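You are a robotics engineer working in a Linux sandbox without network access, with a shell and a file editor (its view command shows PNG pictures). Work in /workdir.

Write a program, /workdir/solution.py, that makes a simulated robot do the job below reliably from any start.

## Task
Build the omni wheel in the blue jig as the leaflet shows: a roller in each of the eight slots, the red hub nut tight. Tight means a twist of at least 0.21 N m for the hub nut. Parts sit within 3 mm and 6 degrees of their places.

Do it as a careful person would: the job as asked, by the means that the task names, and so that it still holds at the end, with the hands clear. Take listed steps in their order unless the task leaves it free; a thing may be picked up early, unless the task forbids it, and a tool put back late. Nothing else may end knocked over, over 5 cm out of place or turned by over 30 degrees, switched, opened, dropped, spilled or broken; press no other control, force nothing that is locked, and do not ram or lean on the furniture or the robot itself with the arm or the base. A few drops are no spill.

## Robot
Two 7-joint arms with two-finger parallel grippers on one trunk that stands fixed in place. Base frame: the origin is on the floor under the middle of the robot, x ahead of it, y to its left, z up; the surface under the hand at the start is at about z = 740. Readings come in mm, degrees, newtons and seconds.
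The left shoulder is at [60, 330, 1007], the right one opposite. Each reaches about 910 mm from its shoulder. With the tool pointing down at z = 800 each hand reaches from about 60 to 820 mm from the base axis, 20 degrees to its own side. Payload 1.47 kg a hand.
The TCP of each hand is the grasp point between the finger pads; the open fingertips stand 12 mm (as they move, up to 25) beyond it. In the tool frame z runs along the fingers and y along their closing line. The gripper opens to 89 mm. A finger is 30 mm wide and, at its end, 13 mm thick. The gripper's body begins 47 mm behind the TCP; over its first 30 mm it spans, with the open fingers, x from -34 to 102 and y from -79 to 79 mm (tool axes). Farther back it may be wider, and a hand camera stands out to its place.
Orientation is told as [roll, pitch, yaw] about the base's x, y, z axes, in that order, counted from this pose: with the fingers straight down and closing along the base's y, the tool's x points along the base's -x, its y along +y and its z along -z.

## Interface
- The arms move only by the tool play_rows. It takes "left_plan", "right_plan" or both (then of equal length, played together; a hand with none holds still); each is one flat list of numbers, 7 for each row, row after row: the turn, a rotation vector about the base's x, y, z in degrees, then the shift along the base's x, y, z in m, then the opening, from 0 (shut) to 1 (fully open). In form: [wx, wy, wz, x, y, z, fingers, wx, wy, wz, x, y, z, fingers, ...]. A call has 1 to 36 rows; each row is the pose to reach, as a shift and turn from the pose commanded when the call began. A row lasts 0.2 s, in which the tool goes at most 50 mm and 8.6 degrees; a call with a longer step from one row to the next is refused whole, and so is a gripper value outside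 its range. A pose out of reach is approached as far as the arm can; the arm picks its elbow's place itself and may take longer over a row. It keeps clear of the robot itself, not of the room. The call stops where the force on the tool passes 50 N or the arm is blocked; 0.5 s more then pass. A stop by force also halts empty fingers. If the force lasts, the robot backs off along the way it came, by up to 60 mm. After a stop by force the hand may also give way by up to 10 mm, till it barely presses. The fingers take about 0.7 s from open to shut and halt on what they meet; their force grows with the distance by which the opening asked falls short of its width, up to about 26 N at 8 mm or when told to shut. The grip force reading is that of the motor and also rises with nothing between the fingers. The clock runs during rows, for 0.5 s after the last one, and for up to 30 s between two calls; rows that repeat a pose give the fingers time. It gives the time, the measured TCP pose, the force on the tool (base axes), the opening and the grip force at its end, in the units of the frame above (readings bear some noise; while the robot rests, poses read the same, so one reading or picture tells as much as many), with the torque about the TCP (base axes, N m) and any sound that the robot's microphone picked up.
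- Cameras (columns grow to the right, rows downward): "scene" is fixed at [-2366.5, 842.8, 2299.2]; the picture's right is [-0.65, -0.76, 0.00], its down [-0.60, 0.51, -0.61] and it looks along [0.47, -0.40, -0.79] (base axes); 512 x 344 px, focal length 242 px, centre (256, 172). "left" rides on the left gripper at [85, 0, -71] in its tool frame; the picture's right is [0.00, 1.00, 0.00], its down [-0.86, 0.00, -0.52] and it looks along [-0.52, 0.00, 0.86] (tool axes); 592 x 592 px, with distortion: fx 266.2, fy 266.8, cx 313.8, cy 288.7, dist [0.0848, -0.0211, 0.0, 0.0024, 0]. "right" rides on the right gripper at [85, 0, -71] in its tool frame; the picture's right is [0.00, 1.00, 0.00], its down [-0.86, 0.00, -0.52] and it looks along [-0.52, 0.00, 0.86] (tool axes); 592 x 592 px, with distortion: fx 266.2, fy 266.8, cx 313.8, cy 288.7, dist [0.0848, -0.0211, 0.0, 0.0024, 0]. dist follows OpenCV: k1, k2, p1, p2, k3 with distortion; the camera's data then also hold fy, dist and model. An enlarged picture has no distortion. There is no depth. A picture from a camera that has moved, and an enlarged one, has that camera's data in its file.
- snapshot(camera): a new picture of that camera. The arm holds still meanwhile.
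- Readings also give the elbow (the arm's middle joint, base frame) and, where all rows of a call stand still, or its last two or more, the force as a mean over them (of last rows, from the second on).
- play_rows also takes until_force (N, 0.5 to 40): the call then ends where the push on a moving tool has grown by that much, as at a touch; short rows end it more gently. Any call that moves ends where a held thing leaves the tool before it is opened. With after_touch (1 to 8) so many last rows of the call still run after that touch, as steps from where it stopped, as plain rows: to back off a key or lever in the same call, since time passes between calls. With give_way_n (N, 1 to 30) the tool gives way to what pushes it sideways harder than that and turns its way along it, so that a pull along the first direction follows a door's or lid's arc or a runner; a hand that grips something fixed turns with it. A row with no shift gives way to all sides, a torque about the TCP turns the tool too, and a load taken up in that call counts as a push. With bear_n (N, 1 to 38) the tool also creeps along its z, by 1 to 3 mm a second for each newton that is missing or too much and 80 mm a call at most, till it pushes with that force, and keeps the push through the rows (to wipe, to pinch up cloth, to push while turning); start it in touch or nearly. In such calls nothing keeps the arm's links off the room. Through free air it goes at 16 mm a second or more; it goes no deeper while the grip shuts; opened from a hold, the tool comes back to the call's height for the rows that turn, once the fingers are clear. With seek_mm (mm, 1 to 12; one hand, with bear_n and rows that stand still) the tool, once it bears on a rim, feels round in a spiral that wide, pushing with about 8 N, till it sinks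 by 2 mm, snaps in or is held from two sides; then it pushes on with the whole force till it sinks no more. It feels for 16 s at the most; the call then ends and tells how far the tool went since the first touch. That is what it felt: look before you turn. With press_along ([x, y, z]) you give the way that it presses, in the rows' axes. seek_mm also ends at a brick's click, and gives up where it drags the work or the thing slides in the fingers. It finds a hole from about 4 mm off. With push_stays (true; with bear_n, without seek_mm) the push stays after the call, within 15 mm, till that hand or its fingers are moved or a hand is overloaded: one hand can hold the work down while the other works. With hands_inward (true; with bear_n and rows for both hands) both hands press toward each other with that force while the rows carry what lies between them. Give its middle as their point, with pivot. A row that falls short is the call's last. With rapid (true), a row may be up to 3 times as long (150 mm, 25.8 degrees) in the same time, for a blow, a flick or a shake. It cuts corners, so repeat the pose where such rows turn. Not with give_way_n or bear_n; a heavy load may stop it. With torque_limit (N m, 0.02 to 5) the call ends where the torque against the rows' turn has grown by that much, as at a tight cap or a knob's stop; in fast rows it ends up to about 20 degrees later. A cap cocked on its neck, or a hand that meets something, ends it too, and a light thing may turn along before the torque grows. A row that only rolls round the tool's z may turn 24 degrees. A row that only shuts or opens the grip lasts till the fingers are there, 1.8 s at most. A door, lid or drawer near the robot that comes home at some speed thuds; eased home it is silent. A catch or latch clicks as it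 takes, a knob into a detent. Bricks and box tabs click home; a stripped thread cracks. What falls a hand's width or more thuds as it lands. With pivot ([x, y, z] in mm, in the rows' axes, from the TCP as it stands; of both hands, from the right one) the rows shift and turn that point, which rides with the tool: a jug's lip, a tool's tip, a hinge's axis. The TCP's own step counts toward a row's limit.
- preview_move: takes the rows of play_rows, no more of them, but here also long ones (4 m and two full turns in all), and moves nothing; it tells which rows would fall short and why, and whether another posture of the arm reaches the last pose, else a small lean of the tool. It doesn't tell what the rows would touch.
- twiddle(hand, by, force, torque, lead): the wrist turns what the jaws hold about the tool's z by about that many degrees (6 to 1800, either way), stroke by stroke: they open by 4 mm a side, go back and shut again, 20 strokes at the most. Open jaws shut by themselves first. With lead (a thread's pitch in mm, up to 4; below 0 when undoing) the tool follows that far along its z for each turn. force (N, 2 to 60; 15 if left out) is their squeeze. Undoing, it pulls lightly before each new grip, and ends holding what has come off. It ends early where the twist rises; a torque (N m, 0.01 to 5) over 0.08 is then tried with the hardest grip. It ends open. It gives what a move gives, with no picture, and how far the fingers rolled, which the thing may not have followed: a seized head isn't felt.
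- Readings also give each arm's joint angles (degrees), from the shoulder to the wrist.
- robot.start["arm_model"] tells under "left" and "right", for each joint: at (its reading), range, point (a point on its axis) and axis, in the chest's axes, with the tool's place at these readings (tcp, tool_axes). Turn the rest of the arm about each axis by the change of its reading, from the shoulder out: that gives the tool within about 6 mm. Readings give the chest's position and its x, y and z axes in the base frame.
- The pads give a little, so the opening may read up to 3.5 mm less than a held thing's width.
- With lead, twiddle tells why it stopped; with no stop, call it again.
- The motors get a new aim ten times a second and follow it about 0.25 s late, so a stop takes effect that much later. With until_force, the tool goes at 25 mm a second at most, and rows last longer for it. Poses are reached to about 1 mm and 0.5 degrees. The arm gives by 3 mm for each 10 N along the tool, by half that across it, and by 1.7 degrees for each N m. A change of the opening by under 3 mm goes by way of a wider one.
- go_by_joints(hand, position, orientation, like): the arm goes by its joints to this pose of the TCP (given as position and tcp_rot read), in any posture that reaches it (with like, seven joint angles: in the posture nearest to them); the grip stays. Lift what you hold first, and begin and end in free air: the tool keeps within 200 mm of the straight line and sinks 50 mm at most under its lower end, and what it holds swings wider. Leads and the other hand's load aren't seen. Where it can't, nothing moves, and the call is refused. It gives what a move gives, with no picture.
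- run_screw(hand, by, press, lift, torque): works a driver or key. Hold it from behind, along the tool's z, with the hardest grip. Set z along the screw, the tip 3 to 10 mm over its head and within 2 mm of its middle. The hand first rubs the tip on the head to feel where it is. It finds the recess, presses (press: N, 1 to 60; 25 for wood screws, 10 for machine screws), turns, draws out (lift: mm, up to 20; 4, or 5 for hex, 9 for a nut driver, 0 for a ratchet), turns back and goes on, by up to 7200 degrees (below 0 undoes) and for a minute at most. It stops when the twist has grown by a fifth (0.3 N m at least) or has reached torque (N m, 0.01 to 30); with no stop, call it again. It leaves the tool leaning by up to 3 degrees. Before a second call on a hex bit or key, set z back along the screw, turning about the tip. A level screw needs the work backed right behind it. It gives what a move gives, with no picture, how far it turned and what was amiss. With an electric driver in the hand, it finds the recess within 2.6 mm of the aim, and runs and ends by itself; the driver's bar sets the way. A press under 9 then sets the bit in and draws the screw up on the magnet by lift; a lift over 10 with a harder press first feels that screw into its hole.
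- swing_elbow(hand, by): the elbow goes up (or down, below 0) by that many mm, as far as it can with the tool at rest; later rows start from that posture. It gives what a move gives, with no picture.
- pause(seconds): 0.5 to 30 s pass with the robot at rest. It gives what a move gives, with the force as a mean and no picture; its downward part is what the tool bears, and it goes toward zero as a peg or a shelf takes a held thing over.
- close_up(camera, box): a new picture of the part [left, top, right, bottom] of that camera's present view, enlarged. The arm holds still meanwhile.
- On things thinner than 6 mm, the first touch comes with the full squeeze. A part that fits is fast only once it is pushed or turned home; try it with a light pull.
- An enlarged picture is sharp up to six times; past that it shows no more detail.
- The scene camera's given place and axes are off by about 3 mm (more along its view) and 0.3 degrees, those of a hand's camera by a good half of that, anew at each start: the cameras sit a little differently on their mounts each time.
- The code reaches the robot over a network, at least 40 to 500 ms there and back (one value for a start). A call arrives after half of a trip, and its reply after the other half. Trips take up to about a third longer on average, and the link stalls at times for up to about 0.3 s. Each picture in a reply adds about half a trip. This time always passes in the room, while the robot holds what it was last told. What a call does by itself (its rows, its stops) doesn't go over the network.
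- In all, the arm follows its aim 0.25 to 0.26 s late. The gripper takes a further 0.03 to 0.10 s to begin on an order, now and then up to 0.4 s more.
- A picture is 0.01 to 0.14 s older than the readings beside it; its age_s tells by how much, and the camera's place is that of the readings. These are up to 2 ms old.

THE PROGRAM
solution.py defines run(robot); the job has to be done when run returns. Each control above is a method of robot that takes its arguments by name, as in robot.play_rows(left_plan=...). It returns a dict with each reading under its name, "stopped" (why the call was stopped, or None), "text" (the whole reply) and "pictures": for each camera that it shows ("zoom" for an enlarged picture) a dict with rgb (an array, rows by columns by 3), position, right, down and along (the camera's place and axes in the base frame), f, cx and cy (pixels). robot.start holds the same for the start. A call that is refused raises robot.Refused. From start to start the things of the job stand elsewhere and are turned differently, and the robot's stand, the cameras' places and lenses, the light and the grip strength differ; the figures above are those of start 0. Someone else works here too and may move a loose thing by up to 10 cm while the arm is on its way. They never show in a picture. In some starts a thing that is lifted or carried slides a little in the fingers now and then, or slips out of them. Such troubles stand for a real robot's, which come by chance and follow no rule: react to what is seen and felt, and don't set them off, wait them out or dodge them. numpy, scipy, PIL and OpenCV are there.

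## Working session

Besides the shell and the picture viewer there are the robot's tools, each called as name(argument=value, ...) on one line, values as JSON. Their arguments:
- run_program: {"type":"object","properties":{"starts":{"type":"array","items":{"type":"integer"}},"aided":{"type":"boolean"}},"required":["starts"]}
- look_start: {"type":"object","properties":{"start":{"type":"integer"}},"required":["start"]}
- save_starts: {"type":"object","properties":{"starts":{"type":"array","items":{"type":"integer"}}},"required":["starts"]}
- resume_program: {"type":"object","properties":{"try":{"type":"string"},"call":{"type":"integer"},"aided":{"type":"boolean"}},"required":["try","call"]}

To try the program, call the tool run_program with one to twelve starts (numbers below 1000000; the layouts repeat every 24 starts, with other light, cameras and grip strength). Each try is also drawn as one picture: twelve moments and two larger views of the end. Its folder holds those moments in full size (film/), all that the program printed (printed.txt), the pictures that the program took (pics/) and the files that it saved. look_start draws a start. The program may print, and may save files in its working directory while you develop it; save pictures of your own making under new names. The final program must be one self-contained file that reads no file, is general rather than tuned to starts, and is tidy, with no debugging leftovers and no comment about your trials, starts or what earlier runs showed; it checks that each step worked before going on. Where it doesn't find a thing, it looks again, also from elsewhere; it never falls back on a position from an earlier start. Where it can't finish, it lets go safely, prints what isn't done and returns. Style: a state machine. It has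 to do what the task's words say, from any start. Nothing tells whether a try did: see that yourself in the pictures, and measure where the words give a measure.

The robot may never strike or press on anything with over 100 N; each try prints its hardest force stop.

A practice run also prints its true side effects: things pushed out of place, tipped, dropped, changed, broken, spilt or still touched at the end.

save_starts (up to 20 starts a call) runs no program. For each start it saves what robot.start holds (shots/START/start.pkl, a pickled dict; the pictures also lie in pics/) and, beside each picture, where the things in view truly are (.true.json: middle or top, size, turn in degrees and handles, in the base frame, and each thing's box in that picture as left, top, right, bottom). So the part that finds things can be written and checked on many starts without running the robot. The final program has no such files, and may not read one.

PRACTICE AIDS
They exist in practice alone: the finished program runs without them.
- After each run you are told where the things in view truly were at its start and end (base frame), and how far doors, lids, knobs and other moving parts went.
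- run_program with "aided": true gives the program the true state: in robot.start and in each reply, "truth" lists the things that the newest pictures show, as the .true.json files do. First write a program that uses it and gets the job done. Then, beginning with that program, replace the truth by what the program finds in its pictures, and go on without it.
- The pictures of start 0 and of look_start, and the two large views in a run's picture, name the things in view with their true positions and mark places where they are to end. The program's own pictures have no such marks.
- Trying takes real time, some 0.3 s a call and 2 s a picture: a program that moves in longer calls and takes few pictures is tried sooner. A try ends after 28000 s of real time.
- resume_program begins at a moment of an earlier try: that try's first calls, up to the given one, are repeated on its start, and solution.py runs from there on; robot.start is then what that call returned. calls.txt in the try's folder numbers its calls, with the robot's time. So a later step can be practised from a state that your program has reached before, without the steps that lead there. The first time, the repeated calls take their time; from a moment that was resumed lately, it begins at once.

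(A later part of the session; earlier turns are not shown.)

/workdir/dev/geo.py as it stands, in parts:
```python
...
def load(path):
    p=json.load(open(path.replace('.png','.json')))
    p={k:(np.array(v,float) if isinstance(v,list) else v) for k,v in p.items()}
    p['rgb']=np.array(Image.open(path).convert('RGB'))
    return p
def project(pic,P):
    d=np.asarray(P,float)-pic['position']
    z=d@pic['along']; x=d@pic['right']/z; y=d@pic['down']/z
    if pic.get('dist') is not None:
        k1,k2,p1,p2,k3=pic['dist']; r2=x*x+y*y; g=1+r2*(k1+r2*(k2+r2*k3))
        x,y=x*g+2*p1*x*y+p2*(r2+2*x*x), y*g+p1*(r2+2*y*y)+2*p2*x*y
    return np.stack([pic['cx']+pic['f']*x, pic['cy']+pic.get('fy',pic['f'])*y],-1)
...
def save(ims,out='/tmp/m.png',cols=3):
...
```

View /tmp/m.png

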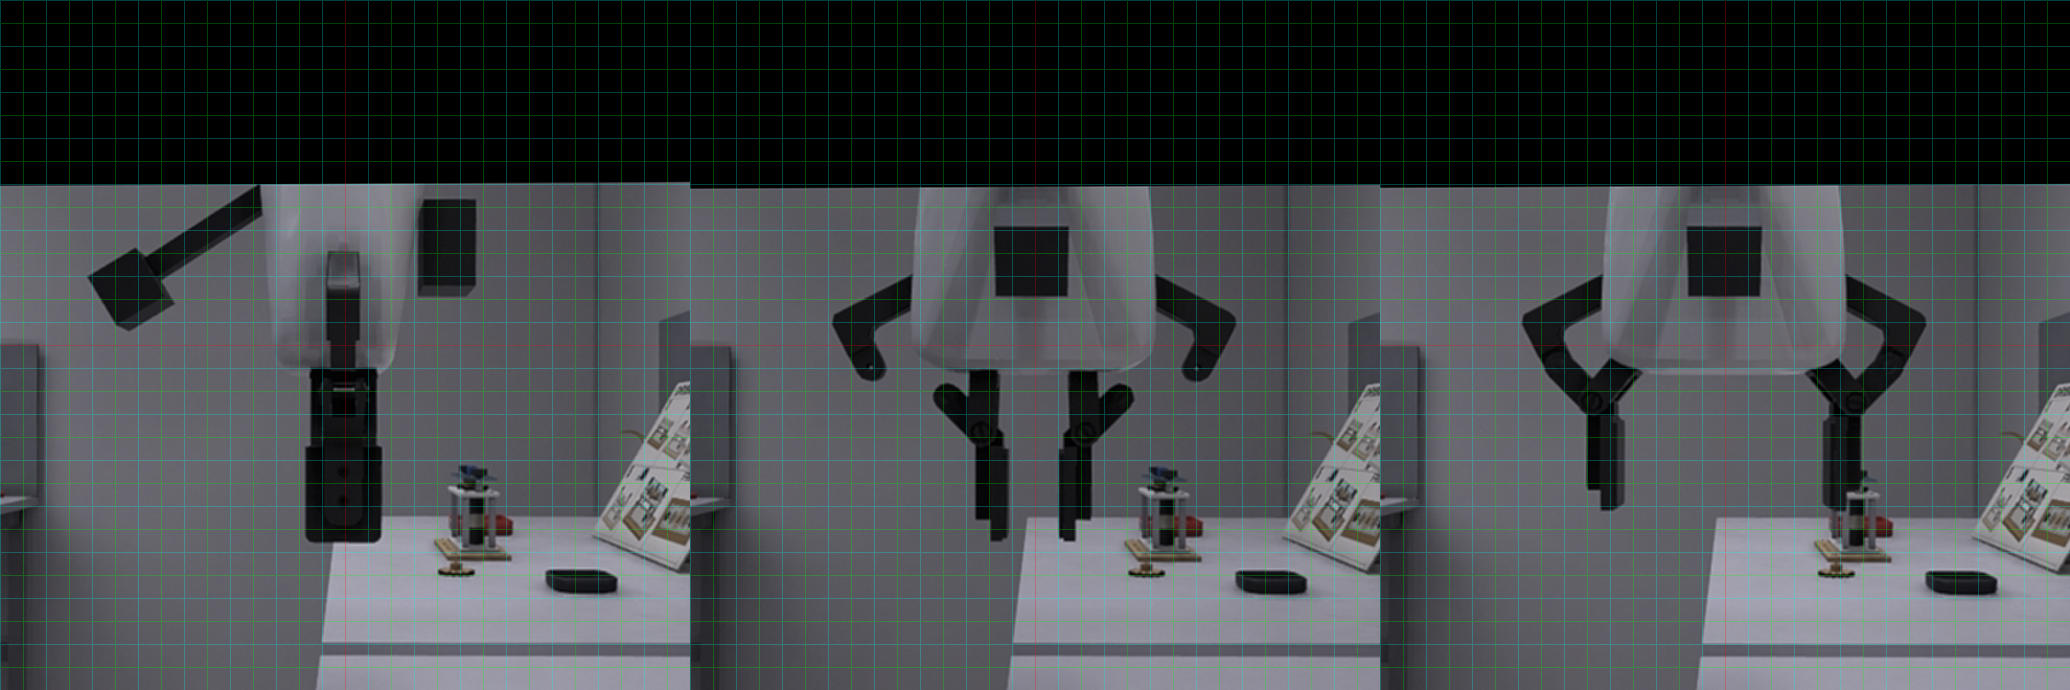

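```bash
cd /workdir; cat > dev/p1_geometry.py <<'E'
"""Builds the omni wheel in its jig: lower plate, eight rollers, upper plate, hub nut.

Lengths are in mm and angles in degrees. A pose is [x, y, z, roll, pitch, yaw] in the base
frame. A hand's own frame equals the base frame when its fingers point straight down: the
camera then sits towards -x and the fingers close along y.
"""
import itertools

import cv2
import numpy as np
from scipy.ndimage import gaussian_filter1d, maximum_filter1d, uniform_filter1d
from scipy.optimize import linear_sum_assignment
from scipy.spatial.transform import Rotation

TABLE = 740.0

JIG_TOP = 33.0
JIG_HALF, POCKET_HALF = 19.05, 12.55
PLATE_R = 49.7
SLOT_HALF, SLOT_ROOT = 6.0, 27.0
AXLE_R, NOTCH_HALF, NOTCH_END = 42.0, 2.3, 11.3
FOOT, LOWER_TOP, STUD_TOP = 12.0, 22.0, 52.0
AXLE_DROP = 2.5
UPPER_TOP, HUB_TOP, HUB_R, HUB_BORE = 6.0, 16.0, 16.0, 8.5
NUT_TOP, NUT_R, NUT_BORE = 13.0, 15.4, 6.4
TYRE_RING, TYRE_TUBE = 10.5, 3.5
DRUM_R, DRUM_HALF, PIN_R, PIN_HALF = 11.0, 5.0, 1.5, 10.5
RACK_HALF, RACK_SIDE, RACK_BASE = 92.0, 26.0, 5.0
RAIL_IN, RAIL_OUT, RAIL_TOP, RACK_AXLE = 6.5, 12.5, 23.0, 21.0
RACK_SEATS = (-66.0, -22.0, 22.0, 66.0)
LEAFLET_HALF, LEAFLET_DEPTH, LEAFLET_TOP = 210.0, 193.0, 265.0


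# ---------------------------------------------------------------- poses

def pose(x=0.0, y=0.0, z=0.0, roll=0.0, pitch=0.0, yaw=0.0):
    return np.array([x, y, z, roll, pitch, yaw], float)


def axes_of(p):
    """The rotation matrix of a pose."""
    a = np.radians(p[3:6])
    (cr, cp, cy), (sr, sp, sy) = np.cos(a), np.sin(a)
    return np.array([[cy * cp, cy * sp * sr - sy * cr, cy * sp * cr + sy * sr],
                     [sy * cp, sy * sp * sr + cy * cr, sy * sp * cr - cy * sr],
                     [-sp, cp * sr, cp * cr]])


def pose_of(position, axes):
    angles = [np.arctan2(axes[2, 1], axes[2, 2]), -np.arcsin(np.clip(axes[2, 0], -1, 1)),
              np.arctan2(axes[1, 0], axes[0, 0])]
    return np.r_[position, np.degrees(angles)]


def to_base(p, points):
    return np.asarray(points, float) @ axes_of(p).T + p[:3]


def to_local(p, points):
    return (np.asarray(points, float) - p[:3]) @ axes_of(p)


def compose(a, b):
    return pose_of(to_base(a, b[:3]), axes_of(a) @ axes_of(b))


def inverse(p):
    return pose_of(to_local(p, np.zeros(3)), axes_of(p).T)


def raised(p, height):
    return p + pose(z=height)


def wrap(angle, period=360.0):
    return (angle + period / 2) % period - period / 2


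def heading(angle):
    return np.array([np.cos(np.radians(angle)), np.sin(np.radians(angle)), 0.0])


def unit(vectors):
    return vectors / np.maximum(np.linalg.norm(vectors, axis=-1, keepdims=True), 1e-9)


def apart(a, b):
    """The distance of two places, seen from above."""
    return float(np.hypot(a[0] - b[0], a[1] - b[1]))


def tilt_of(p):
    return float(np.degrees(np.arccos(np.clip(axes_of(p)[2, 2], -1, 1))))


# ---------------------------------------------------------------- shapes of the parts

def line(a, b, step=1.5, margin=0.8):
    """Edge samples, as rows of point and tangent, along a straight edge."""
    a, b = np.array(a, float), np.array(b, float)
    length = np.linalg.norm(b - a)
    count = max(2, int((length - 2 * margin) / step) + 1)
    along = np.linspace(margin, length - margin, count)[:, None]
    return np.c_[a + along * unit(b - a), np.tile(unit(b - a), (count, 1))]


def arc(radius, z, count, start=0.0, end=360.0):
    t = np.radians(start + (np.arange(count) + 0.5) / count * (end - start))
    return np.c_[radius * np.cos(t), radius * np.sin(t), np.full(count, z),
                 -np.sin(t), np.cos(t), np.zeros(count)]


def repeated(edges, count):
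    edges = np.vstack(edges)
    turns = [axes_of(pose(yaw=360.0 * k / count)).T for k in range(count)]
    return np.vstack([np.c_[edges[:, :3] @ t, edges[:, 3:] @ t] for t in turns])


def in_drum(points, radius, low, high):
    return ((np.hypot(points[..., 0], points[..., 1]) < radius - 0.3)
            & (points[..., 2] > low + 0.3) & (points[..., 2] < high - 0.3))


def in_box(points, low, high):
    return np.all((points > np.add(low, 0.3)) & (points < np.subtract(high, 0.3)), axis=-1)


def in_spokes(points, low, high):
    radius = np.hypot(points[..., 0], points[..., 1])
    angle = wrap(np.arctan2(points[..., 1], points[..., 0]), np.pi / 4)
    in_slot = ((np.abs(radius * np.sin(angle)) < SLOT_HALF + 0.3)
               & (radius * np.cos(angle) > SLOT_ROOT - 0.3))
    return in_drum(points, PLATE_R, low, high) & ~in_slot


def spoke_edges(z, notched=False, step=2.5):
    mouth = np.sqrt(PLATE_R ** 2 - SLOT_HALF ** 2)
    gap = np.degrees(np.arcsin(SLOT_HALF / PLATE_R)) + 1
    edges = [arc(PLATE_R, z, int(25 / step), gap, 45 - gap),
             line([SLOT_ROOT, -SLOT_HALF, z], [SLOT_ROOT, SLOT_HALF, z], step)]
    near, far = AXLE_R - NOTCH_HALF, AXLE_R + NOTCH_HALF
    side = [(SLOT_ROOT, SLOT_HALF), (mouth, SLOT_HALF)]
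    if notched:
        side[1:1] = [(near, SLOT_HALF), (near, NOTCH_END), (far, NOTCH_END), (far, SLOT_HALF)]
    for sign in (1, -1):
        edges += [line([a[0], sign * a[1], z], [b[0], sign * b[1], z], step, 1.0)
                  for a, b in zip(side, side[1:])]
    return repeated(edges, 8)


class Shape:
    """What a camera can see of a thing: its edges, and its body, which hides other edges.

    The origin of an upright thing is the middle of its underside.
    """
    radius = 50.0
    top = 0.0

    def edges(self, eye):
        raise NotImplementedError

    def contains(self, points):
        raise NotImplementedError


class Jig(Shape):
    radius, top = 27.0, JIG_TOP

    def edges(self, eye):
        return repeated([line([h, -h, JIG_TOP], [h, h, JIG_TOP], margin=2.0)
                         for h in (JIG_HALF, POCKET_HALF)], 4)

    def contains(self, points):
        return in_box(points, [-JIG_HALF, -JIG_HALF, 0], [JIG_HALF, JIG_HALF, JIG_TOP])


class LowerPlate(Shape):
    radius, top = PLATE_R, LOWER_TOP

    def edges(self, eye):
        return np.vstack([spoke_edges(LOWER_TOP, notched=True), spoke_edges(FOOT, step=5.0)])

    def contains(self, points):
        return (in_spokes(points, FOOT, LOWER_TOP) | in_drum(points, 9.0, FOOT, LOWER_TOP + 15)
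                | in_drum(points, 7.0, FOOT, STUD_TOP + 1))


class UpperPlate(Shape):
    radius, top = PLATE_R, UPPER_TOP

    def edges(self, eye):
        return np.vstack([spoke_edges(UPPER_TOP), spoke_edges(0.0, step=5.0),
                          arc(HUB_R, HUB_TOP, 40), arc(HUB_BORE, HUB_TOP, 32)])

    def contains(self, points):
        return in_spokes(points, 0, UPPER_TOP) | in_drum(points, HUB_R, 0, HUB_TOP)


class Nut(Shape):
    radius, top = NUT_R + 1, NUT_TOP

    def edges(self, eye):
        t = np.radians(np.arange(0, 360, 3.0))
        r = NUT_R + 0.55 * np.cos(12 * t)
        rim = np.c_[r * np.cos(t), r * np.sin(t), np.zeros(len(t))]
        rim = np.c_[rim, unit(np.roll(rim, -1, 0) - np.roll(rim, 1, 0))]
        return np.vstack([rim + pose(z=NUT_TOP), rim, arc(NUT_BORE, NUT_TOP, 40),
                          arc(NUT_BORE, 0.0, 40)])

    def contains(self, points):
        bore = np.hypot(points[..., 0], points[..., 1]) < NUT_BORE + 0.3
        return in_drum(points, NUT_R - 0.5, 0, NUT_TOP) & ~bore


class Roller(Shape):
    """The origin is its middle, and the axle runs along y."""
    radius = TYRE_RING + TYRE_TUBE

    def edges(self, eye):
        t = np.radians(np.arange(0, 360, 6.0))
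        out = np.c_[np.cos(t), np.zeros(len(t)), np.sin(t)]
        along = np.c_[-np.sin(t), np.zeros(len(t)), np.cos(t)]
        edges = [self.tyre_outline(eye)]
        for sign in (1, -1):
            edges.append(np.c_[out * DRUM_R + [0, sign * (TYRE_TUBE - 0.05), 0], along])
            edges.append(np.c_[out * (DRUM_R - 0.6) + [0, sign * DRUM_HALF, 0], along][::2])
            flank = PIN_R * unit(np.cross([0, 1, 0], eye))
            edges += [line(s * flank + [0, sign * DRUM_HALF, 0], s * flank + [0, sign * PIN_HALF, 0], 1.0)
                      for s in (1, -1)]
        return np.vstack(edges)

    @staticmethod
    def tyre_outline(eye):
        """Where sight lines graze the tyre, found as the extreme of its tube's spheres."""
        sight = unit(np.asarray(eye, float))
        u = unit(np.cross(sight, [0.01, 1, 0.02]))
        t = np.radians(np.arange(0, 360, 4.0))[:, None]
        normal = np.cos(t) * u + np.sin(t) * np.cross(sight, u)
        tangent = np.cross(sight, normal)
        points = np.zeros_like(normal)
        for _ in range(3):
            grazing = np.cross(tangent, unit(eye - points))
            grazing *= np.sign(np.sum(grazing * normal, axis=1, keepdims=True))
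            points = TYRE_RING * unit(grazing * [1, 0, 1]) + TYRE_TUBE * unit(grazing)
        return np.c_[points, tangent][np.hypot(points[:, 0], points[:, 2]) > DRUM_R + 0.5]

    def contains(self, points):
        radius, side = np.hypot(points[..., 0], points[..., 2]), np.abs(points[..., 1])
        return ((np.hypot(radius - TYRE_RING, side) < TYRE_TUBE - 0.3)
                | ((radius < DRUM_R - 0.7) & (side < DRUM_HALF - 0.3))
                | ((radius < PIN_R - 0.3) & (side < PIN_HALF)))


class Rack(Shape):
    """The rails run along x."""
    radius, top = RACK_HALF, RAIL_TOP

    def edges(self, eye):
        ends = [-RACK_HALF] + [s + d for s in RACK_SEATS for d in (-2.6, 2.6)] + [RACK_HALF]
        edges = [line([-RACK_HALF, RACK_SIDE, RACK_BASE], [RACK_HALF, RACK_SIDE, RACK_BASE], 4.0),
                 line([RACK_HALF, -RACK_SIDE, RACK_BASE], [RACK_HALF, RACK_SIDE, RACK_BASE], 2.0),
                 line([-RACK_HALF, RACK_SIDE, 0], [RACK_HALF, RACK_SIDE, 0], 8.0)]
        edges += [line([x, RAIL_IN, RAIL_TOP], [x, RAIL_OUT, RAIL_TOP]) for x in ends]
        edges += [line([a, y, RAIL_TOP], [b, y, RAIL_TOP], 3.0)
                  for a, b in zip(ends[::2], ends[1::2]) for y in (RAIL_IN, RAIL_OUT)]
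        return repeated(edges, 2)

    def contains(self, points):
        folded = np.abs(points) * [1, 1, 0] + points * [0, 0, 1]
        notch = (np.abs(wrap(points[..., 0] - RACK_SEATS[0], 44.0)) < 2.9) & (points[..., 2] > RACK_AXLE - 2)
        return (in_box(folded, [-1, -1, 0], [RACK_HALF, RACK_SIDE, RACK_BASE])
                | (in_box(folded, [-1, RAIL_IN, 0], [RACK_HALF, RAIL_OUT, RAIL_TOP]) & ~notch))


def finger_length(width):
    """How far the fingertips stand beyond the TCP; the fingers swing on 55 mm links."""
    return np.sqrt(55.0 ** 2 - ((width - 18.0) / 2) ** 2) - 29.7


class Fingers(Shape):
    """A hand as far as it stands in its own camera's way."""

    def __init__(self, width):
        self.width = width

    def contains(self, points):
        folded = np.abs(points) * [0, 1, 0] + points * [1, 0, 1]
        inner, tip = self.width / 2 - 0.5, -finger_length(self.width) - 1.5
        return (in_box(folded, [-17, inner, tip], [17, inner + 16, 50])
                | in_box(folded, [-17, inner, tip + 36], [17, inner + 36, 70])
                | in_box(folded, [-36, -1, 44], [36, 56, 90]))

    def corners(self):
        """Points that outline the whole hand, camera included."""
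        side, tip = self.width / 2 + 13, -finger_length(self.width)
        boxes = [([-15, 15], [-side, side], [tip, 20]), ([-34, 34], [-53, 53], [47, 120, 200]),
                 ([-8, 8], [-89, 89], [44, 92]), ([58], [-17, 17], [80, 125]),
                 ([-95], [-15, 15], [64]), ([-113], [-15, 15], [88])]
        return np.array([corner for box in boxes for corner in itertools.product(*box)], float)


JIG, LOWER, UPPER, NUT, ROLLER, RACK = Jig(), LowerPlate(), UpperPlate(), Nut(), Roller(), Rack()


def rack_seat(rack, index):
    return compose(rack, pose(x=RACK_SEATS[index], z=RACK_AXLE))


def wheel_seat(lower, slot):
    """The pose of a roller that rests in a slot; its x points away from the hub."""
    return compose(lower, pose(*(AXLE_R * heading(45.0 * slot))[:2], LOWER_TOP - AXLE_DROP, yaw=45.0 * slot))

E
cat > dev/p2_vision.py <<'E'

# ---------------------------------------------------------------- measuring in pictures

class View:
    """A picture with its camera's place, corrected by the error of the camera's mount."""

    def __init__(self, picture, mount=np.zeros(6), blockers=()):
        self.rgb = np.asarray(picture["rgb"], np.float32)
        u, _, vt = np.linalg.svd(np.c_[picture["right"], picture["down"], picture["along"]])
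        self.given_axes, self.given_eye = u @ vt, np.array(picture["position"], float)
        self.focal = np.array([picture["f"], picture.get("fy", picture["f"])])
        self.centre = np.array([picture["cx"], picture["cy"]]) - 0.5
        self.distortion = picture.get("dist")
        self.blockers = list(blockers)
        self.set_mount(mount)

    def set_mount(self, mount):
        self.eye = self.given_eye + self.given_axes @ mount[:3]
        self.axes = self.given_axes @ axes_of(mount)

    def project(self, points):
        local = (np.asarray(points, float) - self.eye) @ self.axes
        depth = np.maximum(local[..., 2], 1e-3)
        x, y = np.clip(local[..., 0] / depth, -9, 9), np.clip(local[..., 1] / depth, -9, 9)
        if self.distortion is not None:
            k1, k2, p1, p2, k3 = self.distortion
            r2 = np.minimum(x * x + y * y, 3.0)
            gain = 1 + r2 * (k1 + r2 * (k2 + r2 * k3))
            x, y = (x * gain + 2 * p1 * x * y + p2 * (r2 + 2 * x * x),
                    y * gain + p1 * (r2 + 2 * y * y) + 2 * p2 * x * y)
        return np.stack([x, y], -1) * self.focal + self.centre

    def pixels_per_mm(self, point):
        return self.focal[0] / max((point[:3] - self.eye) @ self.axes[:, 2], 1.0)

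    def in_frame(self, pixels, margin=3):
        size = np.array(self.rgb.shape[1::-1])
        return np.all((pixels > margin) & (pixels < size - 1 - margin), axis=-1)

    def sees(self, points, blockers=()):
        """Which points are in the picture with no body between them and the camera."""
        offsets = self.eye - points
        lengths = np.linalg.norm(offsets, axis=1)[:, None]
        steps = np.c_[np.tile(np.arange(0.7, 45, 0.7), (len(points), 1)),
                      np.maximum(lengths - np.arange(40, 150, 2.0), 0.7)]
        samples = points[:, None] + steps[..., None] * (offsets / lengths)[:, None]
        free = self.in_frame(self.project(points))
        for shape, p in self.blockers + list(blockers):
            free[free] = ~shape.contains(to_local(p, samples[free])).any(axis=1)
        return free

    def colours(self, points):
        return sample(self.rgb, self.project(points))


def sample(image, pixels):
    grid = np.asarray(pixels, np.float32)
    rows = grid.reshape(-1, grid.shape[-2], 2)
    values = cv2.remap(image, rows[..., 0], rows[..., 1], cv2.INTER_LINEAR, borderMode=cv2.BORDER_REPLICATE)
    return values.reshape(grid.shape[:-1] + image.shape[2:])


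def visible_edges(view, shape, p, blockers=()):
    edges = shape.edges(to_local(p, view.eye))
    return edges[view.sees(to_base(p, edges[:, :3]), [(shape, p)] + list(blockers))]


def edge_pixels(view, edges, p):
    """Where edge samples fall in the picture, and the directions across them there."""
    pixels = view.project(to_base(p, edges[:, :3]))
    along = unit(view.project(to_base(p, edges[:, :3] + 0.2 * edges[:, 3:])) - pixels)
    return pixels, along[:, ::-1] * [1, -1]


def trace_edges(view, edges, p, reach):
    """Finds the strongest colour step near each edge sample; reach is in mm."""
    pixels, across = edge_pixels(view, edges, p)
    reach = max(1.5, reach * view.pixels_per_mm(p))
    steps = np.arange(-np.ceil(reach) - 2, np.ceil(reach) + 2.1, 0.5)
    grid = pixels[:, None] + steps[None, :, None] * across[:, None]
    along = (across[:, ::-1] * [-1, 1])[:, None]
    profile = np.mean([sample(view.rgb, grid + k * along) for k in (-1.5, 0, 1.5)], axis=0)
    slope = np.linalg.norm(gaussian_filter1d(profile, 1.6, axis=1, order=1), axis=2)
    slope /= gaussian_filter1d(profile.mean(axis=2), 3.0, axis=1) + 25
    peaks = (slope >= np.roll(slope, 1, 1)) & (slope >= np.roll(slope, -1, 1)) & (np.abs(steps) <= reach)
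    merit = peaks * np.sqrt(slope) * np.exp(-(steps / reach) ** 2)
    rows, best = np.arange(len(edges)), np.clip(merit.argmax(axis=1), 1, len(steps) - 2)
    before, peak, after = (slope[rows, best + k] for k in (-1, 0, 1))
    shift = steps[best] + 0.25 * np.clip((before - after) / np.minimum(before - 2 * peak + after, -1e-9), -1, 1)
    weight = np.clip(peak / 0.02 - 0.4, 0, 1) * (merit.max(axis=1) > 0)
    return pixels + shift[:, None] * across, across, weight


def edge_misses(view, edges, p, traced):
    """The distances, in mm, of edge samples from the colour steps traced for them."""
    pixels, across, _ = traced
    gaps = view.project(to_base(p, edges[:, :3])) - pixels
    return np.sum(gaps * across, axis=1) / view.pixels_per_mm(p)


def solve(misses, weights, values, prior, spread, scale):
    """Robust least squares: small misses, with the values held near the prior by its spread."""
    spread = np.maximum(spread, 1e-4)
    for _ in range(4):
        miss = misses(values)
        slopes = np.array([(misses(values + 0.01 * e) - miss) / 0.01 for e in np.eye(len(values))]).T
        weight = weights / (1 + (miss / scale) ** 2) / 0.4 ** 2
        values = values - np.linalg.solve((slopes.T * weight) @ slopes + np.diag(spread ** -2.0),
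                                          (slopes.T * weight) @ miss + (values - prior) / spread ** 2)
    return values


def fit(view, shape, guess, spread, blockers=(), reaches=(1.6, 1.0, 0.6)):
    """Fits a shape's edges to the picture. Returns its pose and the share of edges that match."""
    p = np.array(guess, float)
    for reach in reaches:
        edges = visible_edges(view, shape, p, blockers)
        if len(edges) < 12:
            return p, 0.0
        traced = trace_edges(view, edges, p, reach)
        p = solve(lambda q: edge_misses(view, edges, q, traced), traced[2], p, guess, np.array(spread), reach / 3)
    near = np.abs(edge_misses(view, edges, p, traced)) < max(0.25, 0.6 / view.pixels_per_mm(p))
    return p, float(np.mean(near * traced[2]))


def search(view, shape, guess, shifts, turns=(0.0,), blockers=(), blur=0.5):
    """The pose, among the guess moved by each shift and turned by each turn, with the best edges."""
    sigma = max(0.7, blur * view.pixels_per_mm(guess))
    smooth = cv2.GaussianBlur(view.rgb, (0, 0), sigma)
    smooth = np.log(smooth + 25)
    gx, gy = np.gradient(smooth, axis=1), np.gradient(smooth, axis=0)
    tensor = np.dstack([(gx * gx).sum(2), (gx * gy).sum(2), (gy * gy).sum(2)]) * np.float32(sigma ** 2)
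    best, best_score = np.array(guess, float), -1.0
    for turn in turns:
        p = guess + pose(yaw=turn)
        edges = visible_edges(view, shape, p, blockers)
        if len(edges) < 12:
            continue
        edges = edges[::1 + len(edges) // 250]
        nx, ny = edge_pixels(view, edges, p)[1].T
        found = sample(tensor, view.project(to_base(p, edges[:, :3])[None] + shifts[:, None]))
        across = found[..., 0] * nx * nx + 2 * found[..., 1] * nx * ny + found[..., 2] * ny * ny
        strength = np.sqrt(np.maximum(2 * across - found[..., 0] - found[..., 2], 0))
        scores = np.mean(strength / (strength + 0.12), axis=1)
        if scores.max() > best_score:
            best, best_score = p + pose(*shifts[scores.argmax()]), scores.max()
    return best


def grid_of(reach, step, first=(1, 0, 0), second=(0, 1, 0)):
    """Shifts that cover a square in the plane of two directions."""
    t = np.arange(-round(reach / step), round(reach / step) + 1) * step
    return (t[:, None, None] * np.array(first, float) + t[None, :, None] * np.array(second, float)).reshape(-1, 3)


def calibrate(views, shape, guess, spread, mount, blockers=()):
    """Fits a thing's pose and the error of the camera's mount to several views of the thing."""
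    prior, spread = np.r_[guess, np.zeros(6)], np.r_[spread, 1.5, 1.5, 1.5, 0.25, 0.25, 0.25]
    values = np.r_[guess, mount]
    for reach in (3.0, 2.0, 1.2, 0.7, 0.5):
        data = []
        for view in views:
            view.set_mount(values[6:])
            edges = visible_edges(view, shape, values[:6], blockers)
            if len(edges) >= 12:
                data.append((view, edges, trace_edges(view, edges, values[:6], reach)))
        if not data:
            return values[:6], mount, 0.0

        def misses(v):
            for seen, _, _ in data:
                seen.set_mount(v[6:])
            return np.concatenate([edge_misses(seen, e, v[:6], traced) for seen, e, traced in data])

        weights = np.concatenate([traced[2] for _, _, traced in data])
        values = solve(misses, weights, values, prior, spread, reach / 2)
    return values[:6], values[6:], float(np.mean(weights * (np.abs(misses(values)) < 0.35)))

E
cat > dev/t.py <<'E'
import sys,pickle,json,os; sys.path.insert(0,'/workdir/dev')
import geo
from geo import load,save
for f in sorted(os.listdir('/workdir/dev')):
    if f.startswith('p') and f[1].isdigit() and f.endswith('.py'): exec(compile(open('/workdir/dev/'+f).read(),f,'exec'))
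np.set_printoptions(linewidth=200,suppress=True,precision=2)
def draw(view,items,blockers=(),zoom=1):
    im=cv2.resize(view.rgb.astype(np.uint8),None,fx=zoom,fy=zoom,interpolation=cv2.INTER_CUBIC)
    for sh,p in items:
        e=visible_edges(view,sh,p,blockers)
        for u in view.project(to_base(p,e[:,:3])): cv2.circle(im,tuple(np.round(((u+.5)*zoom-.5)*16).astype(int)),14,(0,255,0),-1,cv2.LINE_AA,4)
    return im
E
cat > /tmp/a.py <<'E'
exec(open('/workdir/dev/t.py').read())
import time
log=pickle.load(open('runs/005_start0/cal.pkl','rb'))
t=time.time()
j,m,q=calibrate([View(o['pictures']['zoom']) for o in log],JIG,pose(680,50,740),[5,5,5,.3,.3,3],np.zeros(6));print(j,m,q,time.time()-t)
A='runs/003_start0/pics/';B='runs/004_start0/pics/'
ims=[]
for f,sh,g,turns,bl in ((A+'015_zoom.png',LOWER,pose(581,-4,740,yaw=-58),(-3,0,3),()),(A+'021_zoom.png',UPPER,pose(581,156,740,yaw=59),(-3,0,3),()),(A+'027_zoom.png',NUT,pose(717,331,740,yaw=-79),range(0,30,5),()),
   (A+'038_zoom.png',RACK,pose(546,-189,740,yaw=-83),(-1,0,1),1),(B+'045_zoom.png',ROLLER,pose(544,-167,761,yaw=-83),(0,),2),(B+'040_zoom.png',ROLLER,pose(544,-167,761,yaw=-83),(0,),2)):
    v=View(load(f),m if sh not in (RACK,ROLLER) else np.zeros(6)); t=time.time()
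    if bl==1: bl=[(ROLLER,rack_seat(g,k)) for k in range(4)]
    if bl==2: bl=[(RACK,rk)]
    p=search(v,sh,g,grid_of(4,.7),turns,bl); p,q=fit(v,sh,p,[3,3,3 if sh not in (RACK,ROLLER) else .3,.01,.01,3],bl); print(p,q,time.time()-t)
    if sh is RACK: rk=p
    ims.append(draw(v,[(sh,p)],bl))
save(ims)
E
python3 /tmp/a.py
```

```text
[680.21  50.53 739.9    0.05  -0.03  -0.02] [ 0.06  0.   -0.04 -0.21  0.05 -0.  ] 0.9811084270477295 1.002351999282837
[579.8   -2.61 741.26  -0.     0.   -57.71] 0.7790793776512146 0.23153901100158691
[580.7  156.59 739.92   0.     0.    58.58] 0.7703163027763367 0.1962127685546875
[716.68 331.72 739.52   0.    -0.   -79.36] 0.7742029428482056 0.1776599884033203
[ 548.44 -186.65  740.48   -0.     -0.    -82.96] 0.319733589887619 0.25249385833740234
[ 544.13 -164.9   761.22    0.     -0.    -83.06] 0.6067996621131897 0.13894271850585938
[ 547.83 -162.84  760.98    0.      0.    -85.08] 0.37540194392204285 0.13584184646606445
```

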